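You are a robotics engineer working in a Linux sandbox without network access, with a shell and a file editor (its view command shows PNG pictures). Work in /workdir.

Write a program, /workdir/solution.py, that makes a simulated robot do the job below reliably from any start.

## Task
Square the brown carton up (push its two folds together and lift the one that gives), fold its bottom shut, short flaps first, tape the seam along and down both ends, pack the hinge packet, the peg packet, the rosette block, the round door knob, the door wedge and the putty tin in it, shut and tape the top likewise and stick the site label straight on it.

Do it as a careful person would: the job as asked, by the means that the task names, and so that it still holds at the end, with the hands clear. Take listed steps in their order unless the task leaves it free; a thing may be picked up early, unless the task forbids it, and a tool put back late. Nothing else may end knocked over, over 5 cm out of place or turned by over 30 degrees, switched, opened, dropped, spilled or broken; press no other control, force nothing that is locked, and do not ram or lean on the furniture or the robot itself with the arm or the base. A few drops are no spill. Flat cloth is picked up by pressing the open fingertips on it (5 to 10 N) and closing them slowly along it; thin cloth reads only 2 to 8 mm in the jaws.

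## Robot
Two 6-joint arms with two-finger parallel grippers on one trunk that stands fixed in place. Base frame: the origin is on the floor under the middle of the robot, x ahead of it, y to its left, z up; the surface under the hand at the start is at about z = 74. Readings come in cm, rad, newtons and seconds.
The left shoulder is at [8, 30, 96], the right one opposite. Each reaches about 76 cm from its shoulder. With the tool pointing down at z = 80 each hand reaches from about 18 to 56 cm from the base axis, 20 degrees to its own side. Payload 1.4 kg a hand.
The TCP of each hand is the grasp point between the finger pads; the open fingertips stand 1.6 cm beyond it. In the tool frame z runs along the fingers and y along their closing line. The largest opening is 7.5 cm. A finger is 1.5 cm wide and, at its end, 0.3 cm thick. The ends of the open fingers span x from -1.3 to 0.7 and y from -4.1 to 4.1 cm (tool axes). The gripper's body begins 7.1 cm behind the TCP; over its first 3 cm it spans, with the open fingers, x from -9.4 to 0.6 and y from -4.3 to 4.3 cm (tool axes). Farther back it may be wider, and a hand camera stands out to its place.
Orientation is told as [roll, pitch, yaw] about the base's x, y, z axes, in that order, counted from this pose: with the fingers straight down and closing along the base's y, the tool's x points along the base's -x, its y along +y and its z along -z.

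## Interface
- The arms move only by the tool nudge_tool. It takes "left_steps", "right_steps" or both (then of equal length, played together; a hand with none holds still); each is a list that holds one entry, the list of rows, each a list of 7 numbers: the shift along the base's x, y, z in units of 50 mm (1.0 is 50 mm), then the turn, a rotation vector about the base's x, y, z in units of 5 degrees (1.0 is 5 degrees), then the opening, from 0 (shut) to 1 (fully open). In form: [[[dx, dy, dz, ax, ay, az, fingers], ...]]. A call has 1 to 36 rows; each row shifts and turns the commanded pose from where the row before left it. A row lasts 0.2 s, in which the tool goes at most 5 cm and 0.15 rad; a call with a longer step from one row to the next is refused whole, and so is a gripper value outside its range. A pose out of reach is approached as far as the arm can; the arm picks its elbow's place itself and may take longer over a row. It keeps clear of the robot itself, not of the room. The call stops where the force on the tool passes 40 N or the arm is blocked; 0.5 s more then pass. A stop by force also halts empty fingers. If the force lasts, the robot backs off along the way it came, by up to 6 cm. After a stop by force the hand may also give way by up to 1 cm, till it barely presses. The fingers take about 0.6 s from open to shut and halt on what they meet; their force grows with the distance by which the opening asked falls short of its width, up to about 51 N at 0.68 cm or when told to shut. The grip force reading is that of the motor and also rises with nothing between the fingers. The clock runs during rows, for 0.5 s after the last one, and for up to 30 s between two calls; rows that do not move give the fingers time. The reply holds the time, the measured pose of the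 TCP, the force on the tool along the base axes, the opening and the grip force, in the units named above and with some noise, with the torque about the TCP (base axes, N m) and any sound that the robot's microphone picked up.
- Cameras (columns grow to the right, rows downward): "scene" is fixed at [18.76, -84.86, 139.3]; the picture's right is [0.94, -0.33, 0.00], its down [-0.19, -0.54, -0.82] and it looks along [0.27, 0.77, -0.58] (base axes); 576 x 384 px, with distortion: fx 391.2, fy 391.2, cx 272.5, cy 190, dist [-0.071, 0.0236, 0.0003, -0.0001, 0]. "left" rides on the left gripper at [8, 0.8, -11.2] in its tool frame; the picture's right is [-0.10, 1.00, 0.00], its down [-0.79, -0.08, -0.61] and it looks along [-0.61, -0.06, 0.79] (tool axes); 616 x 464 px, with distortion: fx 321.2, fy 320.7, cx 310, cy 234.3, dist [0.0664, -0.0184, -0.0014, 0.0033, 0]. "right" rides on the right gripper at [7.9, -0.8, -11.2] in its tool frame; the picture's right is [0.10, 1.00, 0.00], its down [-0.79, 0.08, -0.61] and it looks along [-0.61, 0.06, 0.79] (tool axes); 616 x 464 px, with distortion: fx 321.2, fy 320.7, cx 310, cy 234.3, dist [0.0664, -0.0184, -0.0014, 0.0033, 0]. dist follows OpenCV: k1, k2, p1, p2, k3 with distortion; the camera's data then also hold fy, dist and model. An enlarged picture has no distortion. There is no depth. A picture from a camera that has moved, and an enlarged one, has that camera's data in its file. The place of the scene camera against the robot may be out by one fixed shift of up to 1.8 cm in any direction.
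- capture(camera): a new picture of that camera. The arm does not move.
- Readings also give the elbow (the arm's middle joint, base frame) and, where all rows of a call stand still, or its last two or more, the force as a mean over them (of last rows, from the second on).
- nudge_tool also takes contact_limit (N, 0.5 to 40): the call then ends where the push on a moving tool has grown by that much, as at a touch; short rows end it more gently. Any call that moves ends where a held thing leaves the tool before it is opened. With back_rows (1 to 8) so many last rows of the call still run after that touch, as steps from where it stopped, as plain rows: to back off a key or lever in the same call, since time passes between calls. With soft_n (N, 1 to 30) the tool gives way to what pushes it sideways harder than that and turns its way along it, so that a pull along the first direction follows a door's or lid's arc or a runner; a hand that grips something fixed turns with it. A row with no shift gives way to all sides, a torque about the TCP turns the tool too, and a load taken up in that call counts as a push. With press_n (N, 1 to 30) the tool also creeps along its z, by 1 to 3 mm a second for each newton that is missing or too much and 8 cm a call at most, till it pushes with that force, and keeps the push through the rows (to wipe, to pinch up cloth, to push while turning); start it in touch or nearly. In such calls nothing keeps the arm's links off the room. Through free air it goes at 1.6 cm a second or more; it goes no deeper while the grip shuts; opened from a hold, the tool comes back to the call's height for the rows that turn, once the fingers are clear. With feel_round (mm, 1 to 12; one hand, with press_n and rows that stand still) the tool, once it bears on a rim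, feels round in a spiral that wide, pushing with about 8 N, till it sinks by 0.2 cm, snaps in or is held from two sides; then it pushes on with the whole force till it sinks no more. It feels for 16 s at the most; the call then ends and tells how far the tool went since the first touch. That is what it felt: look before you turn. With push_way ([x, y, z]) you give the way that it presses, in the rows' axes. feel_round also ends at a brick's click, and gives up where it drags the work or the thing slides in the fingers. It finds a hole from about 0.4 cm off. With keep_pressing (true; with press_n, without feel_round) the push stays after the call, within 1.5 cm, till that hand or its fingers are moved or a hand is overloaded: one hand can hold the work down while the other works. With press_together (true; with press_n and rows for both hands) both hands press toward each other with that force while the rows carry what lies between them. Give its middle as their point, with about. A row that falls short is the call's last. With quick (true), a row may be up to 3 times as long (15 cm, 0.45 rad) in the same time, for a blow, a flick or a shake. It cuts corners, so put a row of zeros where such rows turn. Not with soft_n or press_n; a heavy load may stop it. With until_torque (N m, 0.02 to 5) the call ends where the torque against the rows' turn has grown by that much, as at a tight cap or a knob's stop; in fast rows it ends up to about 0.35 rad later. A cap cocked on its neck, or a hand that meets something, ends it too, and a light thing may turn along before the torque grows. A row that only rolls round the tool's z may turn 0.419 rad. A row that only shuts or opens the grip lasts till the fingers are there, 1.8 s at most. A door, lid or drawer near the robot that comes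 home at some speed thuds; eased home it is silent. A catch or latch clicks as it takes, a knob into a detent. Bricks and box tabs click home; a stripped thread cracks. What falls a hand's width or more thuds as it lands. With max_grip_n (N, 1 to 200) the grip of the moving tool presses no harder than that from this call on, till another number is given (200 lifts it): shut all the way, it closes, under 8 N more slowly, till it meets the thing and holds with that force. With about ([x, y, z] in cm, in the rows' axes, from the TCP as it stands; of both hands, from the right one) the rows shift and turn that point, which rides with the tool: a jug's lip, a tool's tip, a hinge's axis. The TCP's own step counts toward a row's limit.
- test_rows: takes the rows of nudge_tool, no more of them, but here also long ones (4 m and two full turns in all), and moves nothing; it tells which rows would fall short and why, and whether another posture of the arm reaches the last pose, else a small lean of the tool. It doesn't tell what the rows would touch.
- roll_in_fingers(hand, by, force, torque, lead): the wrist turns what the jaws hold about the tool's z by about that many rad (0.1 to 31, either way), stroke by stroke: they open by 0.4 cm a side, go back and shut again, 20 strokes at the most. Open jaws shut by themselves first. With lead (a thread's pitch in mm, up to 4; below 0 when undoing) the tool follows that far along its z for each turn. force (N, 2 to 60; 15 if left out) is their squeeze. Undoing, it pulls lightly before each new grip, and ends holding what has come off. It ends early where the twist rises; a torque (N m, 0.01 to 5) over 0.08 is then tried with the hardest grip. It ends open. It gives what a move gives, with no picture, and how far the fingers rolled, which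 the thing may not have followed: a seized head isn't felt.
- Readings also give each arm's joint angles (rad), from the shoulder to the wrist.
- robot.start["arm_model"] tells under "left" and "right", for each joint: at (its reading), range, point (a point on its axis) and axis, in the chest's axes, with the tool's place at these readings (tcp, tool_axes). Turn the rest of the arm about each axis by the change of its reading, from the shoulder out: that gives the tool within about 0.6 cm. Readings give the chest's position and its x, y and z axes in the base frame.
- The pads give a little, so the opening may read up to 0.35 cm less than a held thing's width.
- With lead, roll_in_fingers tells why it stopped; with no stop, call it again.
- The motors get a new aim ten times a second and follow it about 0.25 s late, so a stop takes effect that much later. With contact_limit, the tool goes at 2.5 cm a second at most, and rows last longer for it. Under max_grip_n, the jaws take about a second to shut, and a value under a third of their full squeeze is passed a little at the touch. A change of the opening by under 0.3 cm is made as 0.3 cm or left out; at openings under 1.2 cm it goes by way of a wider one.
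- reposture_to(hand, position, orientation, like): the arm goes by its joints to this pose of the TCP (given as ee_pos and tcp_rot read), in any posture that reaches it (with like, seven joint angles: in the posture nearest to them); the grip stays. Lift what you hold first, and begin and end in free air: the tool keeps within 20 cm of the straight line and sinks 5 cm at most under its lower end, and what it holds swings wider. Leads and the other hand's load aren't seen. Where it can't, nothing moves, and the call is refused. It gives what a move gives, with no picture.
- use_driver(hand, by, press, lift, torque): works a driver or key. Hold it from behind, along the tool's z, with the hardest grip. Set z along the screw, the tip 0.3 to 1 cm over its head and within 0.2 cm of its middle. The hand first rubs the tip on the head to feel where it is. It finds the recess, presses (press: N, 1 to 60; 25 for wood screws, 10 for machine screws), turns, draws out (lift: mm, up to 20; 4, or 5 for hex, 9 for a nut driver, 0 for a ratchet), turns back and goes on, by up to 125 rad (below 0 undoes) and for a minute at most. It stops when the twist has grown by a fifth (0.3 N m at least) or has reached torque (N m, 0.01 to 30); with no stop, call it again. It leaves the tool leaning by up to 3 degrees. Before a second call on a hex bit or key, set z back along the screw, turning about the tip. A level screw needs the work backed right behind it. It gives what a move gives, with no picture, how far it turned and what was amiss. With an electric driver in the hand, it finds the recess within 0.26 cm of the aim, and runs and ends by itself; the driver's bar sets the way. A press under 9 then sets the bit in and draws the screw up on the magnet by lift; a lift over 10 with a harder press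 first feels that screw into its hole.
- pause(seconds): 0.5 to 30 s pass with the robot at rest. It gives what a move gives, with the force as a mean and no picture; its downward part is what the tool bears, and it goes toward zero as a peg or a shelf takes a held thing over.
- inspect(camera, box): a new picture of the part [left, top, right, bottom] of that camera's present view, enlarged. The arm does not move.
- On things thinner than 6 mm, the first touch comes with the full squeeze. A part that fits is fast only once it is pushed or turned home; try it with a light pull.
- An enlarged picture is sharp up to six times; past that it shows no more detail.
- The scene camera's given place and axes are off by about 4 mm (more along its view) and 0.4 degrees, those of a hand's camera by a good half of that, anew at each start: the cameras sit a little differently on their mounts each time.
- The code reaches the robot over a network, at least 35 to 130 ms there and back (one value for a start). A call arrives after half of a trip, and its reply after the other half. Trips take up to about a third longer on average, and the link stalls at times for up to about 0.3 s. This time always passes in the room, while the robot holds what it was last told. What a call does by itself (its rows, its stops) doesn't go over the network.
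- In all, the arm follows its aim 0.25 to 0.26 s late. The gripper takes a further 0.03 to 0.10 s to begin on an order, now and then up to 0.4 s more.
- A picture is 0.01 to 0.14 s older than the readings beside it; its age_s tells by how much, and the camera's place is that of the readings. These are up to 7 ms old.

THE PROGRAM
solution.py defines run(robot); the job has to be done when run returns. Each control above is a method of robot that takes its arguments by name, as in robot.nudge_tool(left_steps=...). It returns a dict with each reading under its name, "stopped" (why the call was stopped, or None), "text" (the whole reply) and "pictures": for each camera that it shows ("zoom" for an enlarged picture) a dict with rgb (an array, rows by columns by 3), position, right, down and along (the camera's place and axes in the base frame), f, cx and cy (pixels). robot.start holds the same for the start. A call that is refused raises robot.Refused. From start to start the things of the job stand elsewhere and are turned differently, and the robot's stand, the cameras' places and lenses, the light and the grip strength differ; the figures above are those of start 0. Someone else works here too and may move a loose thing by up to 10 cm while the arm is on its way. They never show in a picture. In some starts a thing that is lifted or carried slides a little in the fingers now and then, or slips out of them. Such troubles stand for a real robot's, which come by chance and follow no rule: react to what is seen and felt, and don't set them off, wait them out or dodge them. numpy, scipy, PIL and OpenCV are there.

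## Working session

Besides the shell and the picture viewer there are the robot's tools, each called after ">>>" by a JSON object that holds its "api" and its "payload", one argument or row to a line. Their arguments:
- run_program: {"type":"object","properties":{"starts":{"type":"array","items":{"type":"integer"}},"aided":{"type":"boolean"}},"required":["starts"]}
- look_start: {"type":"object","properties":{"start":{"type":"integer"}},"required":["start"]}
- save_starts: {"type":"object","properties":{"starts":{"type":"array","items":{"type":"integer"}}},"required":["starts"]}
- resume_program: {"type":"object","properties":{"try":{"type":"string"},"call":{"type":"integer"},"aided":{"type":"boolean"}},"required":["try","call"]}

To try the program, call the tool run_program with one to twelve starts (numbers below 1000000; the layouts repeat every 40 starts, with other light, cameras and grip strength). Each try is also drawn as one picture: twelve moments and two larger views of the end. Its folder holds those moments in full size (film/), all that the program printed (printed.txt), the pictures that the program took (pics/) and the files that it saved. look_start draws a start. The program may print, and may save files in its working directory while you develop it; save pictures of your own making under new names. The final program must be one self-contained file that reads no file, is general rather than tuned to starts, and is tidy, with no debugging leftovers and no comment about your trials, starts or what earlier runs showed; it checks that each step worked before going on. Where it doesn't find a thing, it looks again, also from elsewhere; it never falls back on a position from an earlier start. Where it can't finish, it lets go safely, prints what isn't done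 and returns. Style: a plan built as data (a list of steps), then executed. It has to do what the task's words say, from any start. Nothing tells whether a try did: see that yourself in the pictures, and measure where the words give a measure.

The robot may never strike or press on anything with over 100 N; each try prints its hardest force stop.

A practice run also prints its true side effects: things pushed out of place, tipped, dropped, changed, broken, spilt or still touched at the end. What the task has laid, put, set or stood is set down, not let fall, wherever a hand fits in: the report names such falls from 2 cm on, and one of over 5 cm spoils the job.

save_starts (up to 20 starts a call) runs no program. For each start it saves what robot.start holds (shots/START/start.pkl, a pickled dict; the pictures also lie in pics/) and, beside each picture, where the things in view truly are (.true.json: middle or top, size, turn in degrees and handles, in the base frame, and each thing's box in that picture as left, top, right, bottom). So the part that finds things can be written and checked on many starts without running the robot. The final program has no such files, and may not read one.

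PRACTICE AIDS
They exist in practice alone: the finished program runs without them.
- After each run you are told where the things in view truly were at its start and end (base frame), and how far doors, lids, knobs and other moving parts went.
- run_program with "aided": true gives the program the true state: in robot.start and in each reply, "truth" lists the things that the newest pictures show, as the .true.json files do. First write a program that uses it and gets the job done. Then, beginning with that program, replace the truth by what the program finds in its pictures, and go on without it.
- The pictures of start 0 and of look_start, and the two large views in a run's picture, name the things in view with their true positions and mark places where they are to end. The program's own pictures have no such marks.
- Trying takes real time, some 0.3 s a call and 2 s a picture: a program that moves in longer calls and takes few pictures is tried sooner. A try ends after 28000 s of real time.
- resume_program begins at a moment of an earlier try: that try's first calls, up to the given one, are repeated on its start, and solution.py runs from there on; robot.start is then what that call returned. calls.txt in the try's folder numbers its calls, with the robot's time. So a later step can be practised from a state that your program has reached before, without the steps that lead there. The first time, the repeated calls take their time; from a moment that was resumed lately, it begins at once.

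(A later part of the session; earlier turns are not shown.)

```bash
cd /workdir/runs; echo "### 9"; grep -v "heard: rip || *$" 101_start9/log.txt | sed -n '/^== 12/,/^== -1/p' | cut -c1-210; grep "lay_tape" 101_start9/lag.txt | head -8 | cut -c1-200;  echo "### 14"; grep -v "heard: rip || *$" 101_start14/log.txt | sed -n '/^== 33/,$p' | grep -v "^\[[-0-9 ]" | cut -c1-200 | head -48
```

```text
### 9
== 12 fetch_gun t=281.6 call=139 cpu=1
   !! t=288 stopped in row 26 (right hand): the arm was blocked; the commanded pose is now the measured one || stopped in row 26 (right hand): the arm was blocked; the commanded pose is now the measured one
   !! t=290 stopped in row 3 (right hand): the arm was blocked; the commanded pose is now the measured one || stopped in row 3 (right hand): the arm was blocked; the commanded pose is now the measured one
   !! t=291 stopped in row 3 (right hand): the arm was blocked; the commanded pose is now the measured one || stopped in row 3 (right hand): the arm was blocked; the commanded pose is now the measured one
FAILED in 13 lay_tape t=291 call=142 Trouble('a move was stopped')  | send:294 < send:2402 < move:327 < travel:832 < lay_tape:1799
[fail] t=291 l p=[44.   4.6 94.4] dp=[0. 0. 0.] dR=[0. 0. 0.] P=[0. 0. 0.] op=5.38 q=[ 25  26  85  46  54 -55] lag=[0 0 0 0 0 0]
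[fail] t=291 r p=[ 41.4 -27.6 116.6] dp=[0. 0. 0.] dR=[0. 0. 0.] P=[ 0.4  0.7 -4.4] op=2.18 q=[  7 -35 129  -2  98   8] lag=[0 0 0 0 0 0]
   <over> t=305  centre err [ 0.4  0.2 -0.5] rot [-1.  4.  0.]
   <laid>  off [0.6 0.3 0. ] yaw -0.08 tilt 0
   seen xy=[42.6 -4.5] yaw=-2 skew=-3 up=[90 90 52 53] m=0.32[  0.51   0.89 264.25] | err [-0.3 -0.1] -0 sk -0 fl [-5 -6 -2  0] lo [0 0 0 0]
== -1 recover t=321.5 call=156 cpu=2
== 12 fetch_gun t=370.1 call=182 cpu=1
   !! t=376 stopped in row 26 (right hand): the arm was blocked; the commanded pose is now the measured one || stopped in row 26 (right hand): the arm was blocked; the commanded pose is now the measured one
   !! t=378 stopped in row 3 (right hand): the arm was blocked; the commanded pose is now the measured one || stopped in row 3 (right hand): the arm was blocked; the commanded pose is now the measured one
   !! t=380 stopped in row 3 (right hand): the arm was blocked; the commanded pose is now the measured one || stopped in row 3 (right hand): the arm was blocked; the commanded pose is now the measured one
FAILED in 13 lay_tape t=380 call=185 Trouble('a move was stopped')  | send:294 < send:2402 < move:327 < travel:832 < lay_tape:1799
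[fail] t=380 l p=[44.   3.8 94.4] dp=[0. 0. 0.] dR=[0. 0. 0.] P=[0. 0. 0.] op=5.4 q=[ 26  26  86  44  54 -54] lag=[0 0 0 0 0 0]
[fail] t=380 r p=[ 45.6 -29.6 115.9] dp=[0. 0. 0.] dR=[0. 0. 0.] P=[-0.1  0.6 -4.1] op=2.18 q=[ -5 -25 127 -11  78   6] lag=[0 0 0 0 0 0]
   <over> t=394  centre err [ 0.2  0.2 -0.2] rot [ 0. -0. -0.]
   <laid>  off [ 0.1 -0.2  0. ] yaw -0.08 tilt 0
   seen xy=[42.2 -6.7] yaw=8 skew=-2 up=[90 90 51 53] m=0.33[  0.53   0.87 209.3 ] | err [-0.2 -0. ] -0 sk 0 fl [-5 -6 -3  0] lo [0 0 1 0]
== -1 recover t=409.4 call=199 cpu=2
== 12 fetch_gun t=458.0 call=225 cpu=1
   !! t=464 stopped in row 26 (right hand): the arm was blocked; the commanded pose is now the measured one || stopped in row 26 (right hand): the arm was blocked; the commanded pose is now the measured one
   sight 0.76 -0.2 0.6
   <sight> t=468  centre err [ 0.2 -0.2  0.5] rot [-0.  0.  0.] roller [  0.6 -15.7   4.5] P [ 1.  0. -2.] xy=[43.4 -5. ] yaw=4 skew=-2 up=[95 90 90 90] lo=[0 0 0 0]
[  1.7  -15.56   4.75]
   <roll> t=472  centre err [ 0.4 -0.4  0.2] rot [-0.  2.  0.] roller [  0.3 -15.   -6.6] P [ 2.  1. -3.] xy=[43.4 -5. ] yaw=4 skew=-2 up=[95 90 90 90] lo=[0 0 0 0]
[  0.75 -15.1   -6.25]
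   <roll> t=476  centre err [ 0.4 -0.2  0.3] rot [-0.  2.  1.] roller [  0.4 -13.9  -0.7] P [-1. -0. -1.] xy=[43.4 -5. ] yaw=4 skew=-2 up=[95 90 90 90] lo=[0 0 0 0]
[  0.97 -13.77  -0.29]
   <roll> t=479  centre err [ 0.4 -0.1  0.3] rot [-0.  2.  1.] roller [  0.2 -10.4   2.5] P [-1. -0. -0.] xy=[43.4 -5. ] yaw=4 skew=-2 up=[95 90 90 90] lo=[0 0 0 0]
[  0.63 -10.09   2.96]
   !! t=484 heard: rip, rip, rip || 
   <roll> t=484  centre err [-0.  -0.   0.1] rot [-0.  3.  0.] roller [ 0.3 -2.   0.9] P [-2.  0. -7.] xy=[43.4 -5. ] yaw=4 skew=-2 up=[95 90 90 90] lo=[0 0 0 0]
[ 0.36 -1.63  0.94]
   !! t=496 heard: rip, rip, rip || 
   <end> t=496  centre err [ 0.5 -0.1  0.1] rot [-0.  2.  0.] roller [ 0.4 12.2  1. ] P [-0.  0. -1.] xy=[43.3 -5. ] yaw=4 skew=-2 up=[95 97 90 90] lo=[0 0 0 0]
== 13 lay_tape t=496.1 call=240 cpu=0
   <cut> t=498  centre err [0.4 0.  0.1] rot [-0.  2.  1.] roller [ 0.4 13.8 -0.6] P [ 1.  1. -2.] xy=[43.3 -5. ] yaw=4 skew=-2 up=[95 97 90 90] lo=[0 0 0 0]
   !! t=499 heard: snap || 
   <cut> t=499  centre err [ 0.4 -0.   0.1] rot [-0.  2.  1.] roller [ 0.5 14.2 -0.8] P [ 1.  1. -3.] xy=[43.3 -5. ] yaw=4 skew=-2 up=[95 97 90 90] lo=[0 0 0 0]
== 14 cut_tape t=503.4 call=244 cpu=0
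   <over> t=512  centre err [ 0.2  0.3 -0.3] rot [-0.  2.  0.]
   <laid>  off [ 0.2 -0.1  0. ] yaw -1.08 tilt 0
== 15 lay_gun_by t=516.2 call=250 cpu=0
   seen xy=[42.9 -5.1] yaw=3 skew=-1 up=[90 90 90 90] m=0.23[  0.58   0.71 141.89] | err [-0.4 -0.1] -0 sk 1 fl [-5 -7  0  0] lo [0 0 0 0]
   tape left [99 99 99 99 99 99]
   tape right [-53 -52 -53 -55 -54 -57]
   tape left [ 99  99  99  99 -44 -43 -46 -44 -45 -44 -46 -43 -43 -42 -43 -42  99  99  99 -44]
   tape right [-49 -45 -48 -44 -46 -46 -48 -39 -41 -42 -40 -39 -34 -35 -28 -28 -24  99  99  99]
== 16 check_strip t=526.7 call=252 cpu=2
== 17 swap_ends t=526.7 call=252 cpu=0
   <swivel> t=538 xy=[44.1 -5.4] yaw=102 skew=-2 up=[95 97 90 90] lo=[0 0 0 0] op 0.0 0.0
   seen xy=[44.  -5.6] yaw=-78 skew=-1 up=[90 90 90 90] m=0.24[  0.45   0.74 169.67] | err [-0.2 -0.2] 0 sk 1 fl [ 0 -5  0  0] lo [0 0 1 0]
   <swivel> t=552 xy=[43.8 -5.3] yaw=1 skew=-2 up=[90 95 90 90] lo=[0 0 0 0] op 0.0 0.0
   seen xy=[43.7 -5.3] yaw=2 skew=-1 up=[90 90 90 90] m=0.24[  0.58   0.73 140.3 ] | err [-0.1  0. ] 0 sk 1 fl [-7 -5  0  0] lo [0 0 0 0]
== 19 set_straight t=555.8 call=266 cpu=17
== 20 hold_down t=560.6 call=270 cpu=0
   seen gun [ 36.  -45.9] 31 m=0.20[ 0.43  0.81 71.32] | err [ 0.1 -0.2] 2
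   seen gun [ 35.9 -45.9] 29 m=-0.02[ 0.2   0.79 38.26] | err [ 0.  -0.1] -0
   seen gun [ 36.2 -45.5] 32 m=0.21[ 0.41  0.82 65.71] | err [0.3 0.2] 3
   <taken> t=594  centre err [-0.3  0.1  0. ] rot [-0.  0. -1.]
== 21 fetch_gun t=595.6 call=283 cpu=2
   !! t=602 stopped in row 26 (right hand): the arm was blocked; the commanded pose is now the measured one || stopped in row 26 (right hand): the arm was blocked; the commanded pose is now the measured one
   !! t=604 stopped in row 2 (right hand): the arm was blocked; the commanded pose is now the measured one || stopped in row 2 (right hand): the arm was blocked; the commanded pose is now the measured one
   !! t=605 stopped in row 2 (right hand): the arm was blocked; the commanded pose is now the measured one || stopped in row 2 (right hand): the arm was blocked; the commanded pose is now the measured one
FAILED in 22 lay_tape t=605 call=286 Trouble('a move was stopped')  | send:294 < send:2402 < move:327 < travel:832 < lay_tape:1799
[fail] t=605 l p=[43.8  4.1 94.3] dp=[0. 0. 0.] dR=[0. 0. 0.] P=[0. 0. 0.] op=4.9 q=[ 26  27  84  47  55 -53] lag=[0 0 0 0 0 0]
[fail] t=605 r p=[ 45.4 -27.8 115.9] dp=[0. 0. 0.] dR=[0. 0. 0.] P=[ 0.1  0.6 -4.3] op=2.18 q=[  2 -26 126  -8  90   6] lag=[0 0 0 0 0 0]
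   !! t=610 stopped in row 3 (right hand): the arm was blocked; the commanded pose is now the measured one || stopped in row 3 (right hand): the arm was blocked; the commanded pose is now the measured one
   !! t=611 stopped in row 2 (right hand): the arm was blocked; the commanded pose is now the measured one || stopped in row 2 (right hand): the arm was blocked; the commanded pose is now the measured one
   !! t=613 stopped in row 2 (right hand): the arm was blocked; the commanded pose is now the measured one || stopped in row 2 (right hand): the arm was blocked; the commanded pose is now the measured one
FAILED in -1 recover t=613 call=291 Trouble('a move was stopped')  | send:294 < send:2402 < move:327 < go:365 < withdraw:2228 < let_go:2242 < recover:2252
[fail] t=613 l p=[43.9  4.1 94.4] dp=[0. 0. 0.] dR=[0. 0. 0.] P=[0. 0. 0.] op=4.9 q=[ 26  27  84  47  55 -53] lag=[0 0 0 0 0 0]
[fail] t=613 r p=[ 45.6 -27.8 114. ] dp=[0. 0. 0.] dR=[0. 0. 0.] P=[-0.   0.6 -4.3] op=2.18 q=[  2 -25 127  -7  89   6] lag=[0 0 0 0 0 0]
   <over> t=628  centre err [-0.5  0.2 -0.1] rot [-0.  1. -0.]
   <laid>  off [-0.4 -0.6  0. ] yaw -0.08 tilt 0
   seen xy=[43.6 -5.4] yaw=1 skew=-2 up=[90 90 90 90] m=0.24[  0.6    0.71 147.55] | err [-0.4 -0.1] -0 sk 0 fl [-6 -5  0  0] lo [0 0 0 0]
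== -1 recover t=645.8 call=305 cpu=2
140 t=288.0 lay_tape right dp=6.2 dR=13.6 [ -0.5  -2.1  -0.1 -11.5   0.4  -1.2] [  6. -38. 129. -14.  97.  10.] [0.0, -0.8, -3.4] stopped in row 26 (right hand): the arm was blocked; the com
141 t=289.7 lay_tape right dp=4.7 dR=9.5 [-0.2 -2.5 -0.4 -6.6  0.7 -1.3] [  6. -38. 129. -14.  97.  10.] [-0.2, -0.1, -2.0] stopped in row 3 (right hand): the arm was blocked; the comm
142 t=291.4 lay_tape right dp=5.9 dR=11.9 [-0.4 -2.4 -0.8 -8.7  0.4 -0.5] [  6. -38. 129. -14.  97.  10.] [0.2, -0.6, -3.0] stopped in row 3 (right hand): the arm was blocked; the comm
183 t=376.5 lay_tape right dp=4.5 dR=9.9 [ 1.  -2.6 -0.3 -5.9  1.4 -3. ] [ -5. -28. 127. -22.  77.   8.] [0.8, 0.4, -2.4] stopped in row 26 (right hand): the arm was blocked; the com
184 t=378.2 lay_tape right dp=5.5 dR=11.7 [ 0.1 -2.1 -0.6 -8.5  1.  -1.5] [ -5. -28. 127. -22.  77.   8.] [-1.1, -0.6, -1.4] stopped in row 3 (right hand): the arm was blocked; the comm
185 t=379.8 lay_tape right dp=5.5 dR=10.9 [ 0.1 -2.4 -1.  -7.3  0.5 -0.8] [ -5. -28. 127. -22.  77.   8.] [-0.8, -0.5, -2.5] stopped in row 3 (right hand): the arm was blocked; the comm
226 t=464.3 lay_tape right dp=5.7 dR=11.8 [ 0.6 -2.8 -0.2 -8.7  1.3 -1.3] [  1. -30. 127. -21.  86.  10.] [-1.0, -0.9, -2.6] stopped in row 26 (right hand): the arm was blocked; the com
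227 t=465.7 lay_tape right dp=3.8 dR=8.0 [ 0.3 -2.  -0.  -5.7  0.9 -1.6] [  1. -30. 127. -21.  86.  10.] [1.7, 0.0, -1.8] 
### 14
== 33 pack_one t=803.3 call=387 cpu=2
   <over> t=843 xy=[40.2 -0.9] yaw=-2 skew=2 up=[132 141   1  -1] lo=[90 90 90 90] op 7.46 7.5
   seen xy=[40.3 -0.9] yaw=-2 skew=1 up=[85 91  2 -2] m=0.17[  0.37   0.82 190.9 ] | err [0.1 0. ] -0 sk -1 fl [ 5  5  1 -3] lo [90 90 90 90]
== 34 fold_short_flaps t=848.0 call=392 cpu=2
   <pinch> t=858 xy=[40.1 -1. ] yaw=-2 skew=2 up=[80 86 -1  1] lo=[90 90 90 90] op 0.27 0.27
   <48> t=860 xy=[42.6 -5.8] yaw=-16 skew=0 up=[81 86 19 15] lo=[90 90 90 90] op 0.9 1.37
   <near> t=862 xy=[42.9 -5.9] yaw=-17 skew=1 up=[82 86 24 14] lo=[90 90 90 90] op 1.06 1.46
   <trap> t=864 xy=[42.9 -5.9] yaw=-17 skew=1 up=[83 86 28 18] lo=[90 90 90 90] op 0.85 1.83
   !! t=866 stopped in row 7 (right hand): the arm was blocked; the commanded pose is now the measured one || stopped in row 7 (right hand): the arm was blocked; the commanded pose is now the measured
   <out> t=868 xy=[43.4 -4.5] yaw=-10 skew=-0 up=[88 88 27 67] lo=[90 90 90 90] op 1.06 0.39
   <straddle> t=874 xy=[43.4 -4.5] yaw=-10 skew=-0 up=[88 89 17 67] lo=[90 90 90 90] op 7.5 0.41
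   height [-0.84 10.22 -0.83] 0.41
   <right out> t=877 xy=[43.3 -4.6] yaw=-10 skew=-0 up=[86 87 17 45] lo=[90 90 90 90] op 7.5 0.8
   seen xy=[43.3 -4.7] yaw=-10 skew=0 up=[90 90 90 90] m=0.25[ 0.44  0.84 70.66] | err [-0. -0.] -0 sk 0 fl [-11   0  73  46] lo [90 90 90 90]
== 35 fold_long_flaps t=881.8 call=408 cpu=1
   seen gun [ 47.1 -59.1] 30 m=0.08[ 0.29  0.8  66.32] | err [-0.2  0.2] 2
   seen gun [ 47.7 -59.1] 30 m=0.07[ 0.34  0.6  53.06] | err [0.4 0.1] 1
   <taken> t=900  centre err [-0.4 -0.1 -0. ] rot [ 0. -1. -0.]
== 38 fetch_gun t=902.1 call=419 cpu=1
   sight 0.62 -0.8 -0.9
   <sight> t=911  centre err [-0.5 -0.1  0.2] rot [-0.  1. -0.] roller [ -0.4 -15.5   3.6] P [-2. -1.  3.] xy=[43.4 -4.8] yaw=-10 skew=-0 up=[102  90  18  44] lo=[90 90 90 90]
   <roll> t=916  centre err [ 0.2 -0.   0.2] rot [ 0. -1.  0.] roller [  0.  -14.9  -6.9] P [ 1. -0. -1.] xy=[43.4 -4.8] yaw=-10 skew=-0 up=[103  90  18  44] lo=[90 90 90 90]
   <roll> t=920  centre err [0.3 0.1 0.5] rot [ 0. -1.  0.] roller [ -0.6 -13.5  -0.8] P [-4. -2.  4.] xy=[43.4 -4.8] yaw=-10 skew=-0 up=[103  90  18  44] lo=[90 90 90 90]
   <roll> t=924  centre err [0.3 0.  0.5] rot [ 0. -1.  0.] roller [ -0.6 -10.2   2.2] P [-3. -1.  4.] xy=[43.4 -4.8] yaw=-10 skew=-0 up=[103  90  18  44] lo=[90 90 90 90]
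   !! t=929 heard: snap || 
   <roll> t=929  centre err [0.3 0.3 0.3] rot [ 0. -0.  0.] roller [-2.5 -2.5 -2.6] P [-1. -2.  1.] xy=[43.4 -4.8] yaw=-10 skew=-0 up=[103  90  18  44] lo=[90 90 90 90]
   <roll> t=936  centre err [0.3 0.1 0.5] rot [ 0. -1. -0.] roller [ -0.2 -16.2   5.1] P [-2. -1.  2.] xy=[43.4 -4.8] yaw=-10 skew=-0 up=[104  90  18  40] lo=[90 90 90 90]
   sight 0.64 -0.1 -0.1
   <sight> t=938  centre err [0.3 0.1 0.4] rot [ 0. -1. -1.] roller [ -0.4 -15.5   3.2] P [-4. -1.  5.] xy=[43.4 -4.8] yaw=-10 skew=-0 up=[104  90  18  40] lo=[90 90 90 90]
   <roll> t=943  centre err [0.4 0.1 0.3] rot [ 0. -1. -0.] roller [  0.  -14.8  -6.9] P [-4. -1.  2.] xy=[43.4 -4.8] yaw=-10 skew=-0 up=[104  90  18  40] lo=[90 90 90 90]
   <roll> t=947  centre err [0.4 0.  0.5] rot [ 0. -2. -0.] roller [ -0.9 -13.4  -0.8] P [-5. -2.  5.] xy=[43.4 -4.8] yaw=-10 skew=-0 up=[104  90  18  40] lo=[90 90 90 90]
   <roll> t=951  centre err [0.4 0.2 0.5] rot [ 0. -1.  0.] roller [ -0.7 -10.1   2.1] P [-3. -1.  4.] xy=[43.4 -4.8] yaw=-10 skew=-0 up=[104  90  18  40] lo=[90 90 90 90]
   !! t=956 heard: snap || 
   <roll> t=956  centre err [0.5 0.2 0.3] rot [ 0. -1. -0.] roller [-2.7 -2.2 -3. ] P [-1. -2.  2.] xy=[43.4 -4.8] yaw=-10 skew=-0 up=[104  90  18  40] lo=[90 90 90 90]
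   <roll> t=963  centre err [ 0.4 -0.   0.5] rot [ 0. -1. -1.] roller [ -0.2 -15.9   5.1] P [-3. -1.  2.] xy=[43.4 -4.8] yaw=-10 skew=-0 up=[104  90  18  40] lo=[90 90 90 90]
   sight 0.54 0.1 0.0
   <sight> t=964  centre err [0.4 0.2 0.4] rot [ 0. -1.  0.] roller [ -1.3 -15.7   2.9] P [-4. -1.  5.] xy=[43.4 -4.8] yaw=-10 skew=-0 up=[104  90  19  40] lo=[90 90 90 90]
   <roll> t=969  centre err [0.3 0.  0.2] rot [ 0. -1.  0.] roller [ -1.4 -14.7  -6.6] P [-4. -1.  3.] xy=[43.4 -4.8] yaw=-10 skew=-0 up=[104  90  19  40] lo=[90 90 90 90]
   <roll> t=973  centre err [0.4 0.1 0.4] rot [ 0. -1. -0.] roller [ -1.8 -13.3  -0.2] P [-4. -1.  3.] xy=[43.4 -4.8] yaw=-10 skew=-0 up=[105  90  19  40] lo=[90 90 90 90]
   <roll> t=976  centre err [0.3 0.  0.5] rot [ 0. -1.  0.] roller [ -2.1 -16.    5. ] P [-1. -1.  1.] xy=[43.4 -4.8] yaw=-10 skew=-0 up=[105  90  19  40] lo=[90 90 90 90]
   sight 0.59 0.0 0.1
   <sight> t=978  centre err [0.3 0.  0.5] rot [ 0. -2.  0.] roller [ -0.9 -15.4   3.1] P [-2. -1.  3.] xy=[43.4 -4.8] yaw=-10 skew=-0 up=[105  90  19  40] lo=[90 90 90 90]
   <roll> t=983  centre err [0.3 0.2 0.2] rot [ 0. -1. -0.] roller [  1.8 -14.6  -6.4] P [-1. -1.  1.] xy=[43.4 -4.8] yaw=-10 skew=-0 up=[105  90  19  40] lo=[90 90 90 90]
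   <roll> t=987  centre err [0.4 0.  0.4] rot [ 0. -1.  0.] roller [  1.1 -13.3  -0.2] P [-3. -1.  2.] xy=[43.4 -4.8] yaw=-10 skew=-0 up=[105  90  19  40] lo=[90 90 90 90]
   <roll> t=992  centre err [0.5 0.4 0.4] rot [ 0. -1.  0.] roller [  0.9 -11.8   1.7] P [-1.  1.  2.] xy=[43.4 -4.8] yaw=-10 skew=-0 up=[105  90  19  40] lo=[90 90 90 90]
   <roll> t=997  centre err [0.3 1.3 0.1] rot [ 0. -1.  4.] roller [ -0.1 -13.1   0.1] P [ -1.   7. -10.] xy=[43.4 -4.8] yaw=-10 skew=0 up=[105  90  19  44] lo=[90 90 90 90]
   !! t=1002 heard: snap || 
   <roll> t=1002  centre err [0.4 0.  0.3] rot [-0.  1.  0.] roller [  1.8 -15.5   4.9] P [-3. -1.  2.] xy=[43.4 -4.8] yaw=-10 skew=0 up=[106  90  19  44] lo=[90 90 90 90]
```

```bash
cd /workdir/runs; echo "### 14"; grep "<in> t=[0-9]* [a-w]\|<down> t=[0-9]* [a-w]\|^put in" 101_start14/log.txt | cut -c1-100; grep -h "height" 10[01]*/log.txt | tr -s ' ' | tr '\n' ' '; echo; grep -h "<over> t=[0-9]* xy" 101*/log.txt | grep "lo=\[90" | sed 's/.*up=//; s/lo=.*//' | tr '\n' ' '; echo; echo "### 13"; grep -v "heard: rip || *$" 101_start13/log.txt | sed -n '/^== 35/,$p' | cut -c1-200 | head -16; grep "force" 101_start13/log.txt | cut -c1-200; echo "### 18"; sed -n '/^== 53/,/^== 54/p' 101_start18/log.txt | grep -v "^\[fail" | cut -c1-150
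```

```text
### 14
   <down> t=115 hinge  err [-0.5 -0. ] dz 0.5 yaw -1 tilt 0 op 4.76
put in rosette block (90, 45, 0.65)
   <down> t=581 roset  err [-0.4 -0. ] dz 0.0 yaw 1 tilt 2 op 5.49
   <in> t=587 roset  err [-0.5 -0. ] dz 0.0 yaw 1 tilt 0 op 6.5
put in door wedge (0, 35, 1.9500000000000002)
   <down> t=620 door   err [ 0.2 -0.1] dz 0.0 yaw 0 tilt 10 op 3.5
   <in> t=625 door   err [ 0.2 -0.1] dz 0.0 yaw 3 tilt 0 op 4.49
put in hinge packet (0, 5, -0.65)
put in hinge packet (0, 15, -2.6)
   <down> t=657 hinge  err [-0.3  0.1] dz -0.1 yaw 0 tilt 5 op 4.76
   <in> t=663 hinge  err [-0.4  0. ] dz -0.3 yaw 0 tilt 3 op 5.75
   <down> t=690 peg p  err [-0.2  0.1] dz 0.0 yaw 0 tilt 1 op 4.31
put in peg packet (0, 5, -1.9500000000000002)
   <down> t=724 peg p  err [0.1 0.9] dz -0.2 yaw 0 tilt 11 op 4.28
   <in> t=730 peg p  err [0.3 0.8] dz -0.3 yaw 0 tilt 4 op 5.39
put in round door knob (0, 0, 0.0)
   <down> t=760 round  err [-0.2  0.6] dz -0.4 yaw 0 tilt 10 op 4.61
   <in> t=766 round  err [0.  0.5] dz -0.4 yaw 0 tilt 4 op 5.7
put in putty tin (0, 5, 0.0)
   <down> t=798 putty  err [-0.4  0.4] dz -0.2 yaw 0 tilt 5 op 5.26
   <in> t=803 putty  err [-0.4  0.4] dz -0.3 yaw 0 tilt 3 op 6.26
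 height [0.56 8.53 2.51] 0.34  height [0.44 8.99 1.22] 0.27  height [0.36 9.23 1.28] 0.28  height [0.24 9.01 1.58] 0.28  height [0.48 8.7 2.5 ] 0.34  height [0.29 8.74 2.36] 0.35  height [0.67 8.7 2.5 ] 0.36  height [0.07 8.77 2.29] 0.34  height [0.59 8.66 2.35] 0.38  height [-0.26 8.67 2.51] 0.32  height [-0.34 9.4 1.71] 0.29  height [0.66 8.64 2.52] 0.35  height [0.7 8.79 1.15] 0.27  height [0.08 8.93 1.43] 0.27  height [0.36 9.1 1.14] 0.29  height [-0.84 10.22 -0.83] 0.41  height [0.34 8.72 2.51] 0.34  height [0.73 8.62 2.54] 0.34  height [-0.19 9.06 1.15] 0.28  height [1.14 8.18 2.35] 0.38  height [0.56 8.48 2.53] 0.32  height [0.59 8.81 2.44] 0.3  height [-0.05 9.06 1.34] 0.26  height [1.2 8.68 2.48] 0.43  height [0.75 8.65 2.52] 0.35  height [0.38 8.65 2.51] 0.32  height [0.69 8.47 2.41] 0.34  height [0.45 8.87 2.52] 0.28  height [-0.49 9.27 1.3 ] 0.34  height [0.14 9.24 0.97] 0.28 
[153 141   2  -2]  [132 141   1  -1]  [153 141   3  -2]  [153 141   3   0]  [154 141   2  -2]  [154 141   3  -3]  [153 141   2   7]  
### 13
== 35 fold_long_flaps t=942.7 call=408 cpu=1
   seen gun [ 28.6 -65. ] 25 m=0.20[ 0.44  0.8  64.79] | err [ 0.5 -0.1] 2
   seen gun [ 28.4 -65. ] 22 m=0.09[ 0.33  0.64 38.72] | err [ 0.3 -0.1] -1
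   <taken> t=960  centre err [-0.2  0.3  0. ] rot [-0.  0.  0.]
== 38 fetch_gun t=962.1 call=419 cpu=1
   !! t=968 stopped in row 26 (left hand): the force on the tool passed its limit at 40 N (the readings are from after the stop); the commanded pose is now the measured one || stopped in row 26 (left 
FAILED in 39 lay_tape t=968 call=420 Trouble('the gun has slipped from the fingers')  | lose:302 < send:293 < send:2402 < move:327 < travel:832 < lay_tape:1799
[fail] t=968 l p=[40.2  4.8 85.8] dp=[0. 0. 0.] dR=[0. 0. 0.] P=[0. 0. 0.] op=5.42 q=[ 27  26 105  27  55 -54] lag=[0 0 0 0 0 0]
[fail] t=968 r p=[ 39.6 -30.1 110.3] dp=[0. 0. 0.] dR=[0. 0. 0.] P=[0. 0. 0.] op=0.0 q=[  4 -41 145 -11 103  15] lag=[0 0 0 0 0 0]
   seen gun [ 42.7 -42.1] 86 m=-0.07[ 0.21  0.39 67.61] | err [3.2 1.6] -3
   seen gun [ 42.3 -41.7] 89 m=-0.13[  0.15   0.33 159.97] | err [2.9 2.1] -0
FAILED in -1 recover t=1087 call=479 Trouble('the gun is not found')  | require:38 < recover:2255
[fail] t=1087 l p=[25.2 41.3 98.5] dp=[-0.6  0.4 -0.4] dR=[ 0.  2. -1.] P=[ 1.  -2.2  3.9] op=7.45 q=[-26 -14 116  65  90 -22] lag=[ 2 -2  0 -1  0  3]
[fail] t=1087 r p=[ 25.5 -41.1  99.1] dp=[-0.4 -0.2  0.2] dR=[-1.  2.  0.] P=[ 1.3  0.1 -2.8] op=7.45 q=[-25 -14 114  67  91 -20] lag=[ 0 -2  2 -3 -1  1]
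   seen gun [ 41.9 -42.8] 94 m=-0.07[ 0.24  0.39 63.11] | err [2.4 0.9] 4
   seen gun [ 42.4 -41.9] 89 m=-0.08[  0.18   0.39 155.59] | err [2.9 1.9] -1
   !! t=968 stopped in row 26 (left hand): the force on the tool passed its limit at 40 N (the readings are from after the stop); the commanded pose is now the measured one || stopped in row 26 (left 
### 18
== 53 return_gun t=1442.9 call=653 cpu=2
   seen feeder [ 51.9 -35.1] 24 m=0.20[ 0.41  0.81 76.06] | err [-0.3  0.1] -0
   <before> t=1454 tips [ 45.3 -38.4  81.9] op 3.15 [ 51.3 -35.6  81.5] yaw 24.14 tilt 0 [81.4, 81.6] [7.6, 11.4, 0.0] 
   <under> t=1458 tips [ 48.1 -36.9  83.5] op 3.15 [ 51.5 -35.5  82.5] yaw 24.14 tilt 0 [81.5, 83.4] [7.6, 11.4, 0.0] 
   <pinched> t=1460 tips [ 47.3 -37.1  81.9] op 0.0 [ 51.6 -35.5  82.3] yaw 24.14 tilt 2 [81.5, 83.2] [7.6, 11.4, 0.0] 
   seen feeder [ 51.2 -35.4] 25 m=0.13[ 0.32  0.93 62.38] | err [-1.2 -0.2] -0
   <before> t=1476 tips [ 44.3 -38.6  81.1] op 3.88 [ 51.5 -35.6  81.5] yaw 25.14 tilt 0 [81.5, 81.6] [7.6, 11.4, 0.0] 
   <under> t=1480 tips [ 47.4 -37.5  83.7] op 3.88 [ 51.6 -35.6  82.1] yaw 25.14 tilt 6 [81.5, 82.8] [7.6, 11.4, 0.0] 
   <pinched> t=1483 tips [ 46.6 -37.7  82.1] op 0.0 [ 51.4 -35.6  82.3] yaw 25.14 tilt 1 [81.5, 83.1] [7.6, 11.4, 0.0] 
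FAILED in 54 take_label t=1486 call=690 Trouble('the label is not in the fingers')  | take_label:2136
   seen xy=[41.6  8.1] yaw=-7 skew=0 up=[90 90 90 90] m=0.17[  0.39   0.63 143.65] | err [ 0. -0.] -1 sk -1 fl [ 0 -3  0  0] lo [90 90 90 90]
== -1 recover t=1500.0 call=696 cpu=1
   seen feeder [ 51.8 -35.4] 26 m=0.19[ 0.4   0.79 65.23] | err [-0.4 -0.1] 1
   <before> t=1514 tips [ 45.2 -38.8  81.7] op 3.15 [ 51.3 -35.7  81.5] yaw 25.14 tilt 1 [81.5, 81.6] [7.6, 11.4, 0.0] 
   <under> t=1518 tips [ 48.1 -37.6  83.4] op 3.15 [ 51.3 -35.6  82.4] yaw 25.14 tilt 8 [81.5, 83.3] [7.6, 11.4, 0.0] 
   <pinched> t=1521 tips [ 47.4 -37.6  81.7] op 0.03 [ 51.2 -35.6  82.4] yaw 26.14 tilt 2 [81.5, 83.3] [7.6, 11.4, 0.0] 
   <off> t=1526 tips [ 51.  -36.3  96.2] op 0.03 [ 53.6 -35.   94.2] yaw 25.14 tilt 38 [90.9, 97.5] [7.6, 11.4, 0.0] 
== 54 take_label t=1526.2 call=716 cpu=1
```

```bash
cd /workdir; wc -l src/*.py; ls dev runs | head -80; cat dev/x2.py; cat dev/b.sh
```

```text
   371 src/a_base.py
   208 src/b_calib.py
   276 src/c_room.py
   140 src/d_fit.py
   206 src/d_see.py
   308 src/e_carton.py
    72 src/f_turn.py
   274 src/g_tape.py
   213 src/h_pack.py
   149 src/i_label.py
    44 src/y_mend.py
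    98 src/z_plan.py
  2359 total
dev:
aid.py
b.sh
ba.py
bb.py
bc.py
c.sh
c1.py
cal_test.py
col.py
d.sh
dry.py
dv.py
e1.py
e10.py
e11.py
e12.py
e13.py
e14.py
e2.py
e3.py
e4.py
e5.py
e6.py
e7.py
e8.py
e9.py
ed.py
geo.py
l.sh
last.sh
lay.py
lays.py
lib.py
mk.sh
off.py
p.sh
r.py
s.sh
s1.py
s2.py
s3.py
s3_old.py
sq.py
sq2.py
t.sh
t1.py
tn.py
truth.py
v.sh
x1.py
x2.py
x3.py
x4.py
x5.py

runs:
002_start1
003_start0
004_start0
005_start0
006_start0
007_start0
008_start0
009_start0
010_start0
010_start1
011_start0
012_start0
013_start0
014_start0
015_start0
016_start0
017_start0
018_start0
019_start0
020_start0
021_start0
022_start0
023_start0
def run(robot): dev_play(robot, PLAN)
#!/bin/bash
cd /workdir; cat src/*.py dev/aid.py dev/truth.py "$@" > solution.py; python3 -m py_compile solution.py
```

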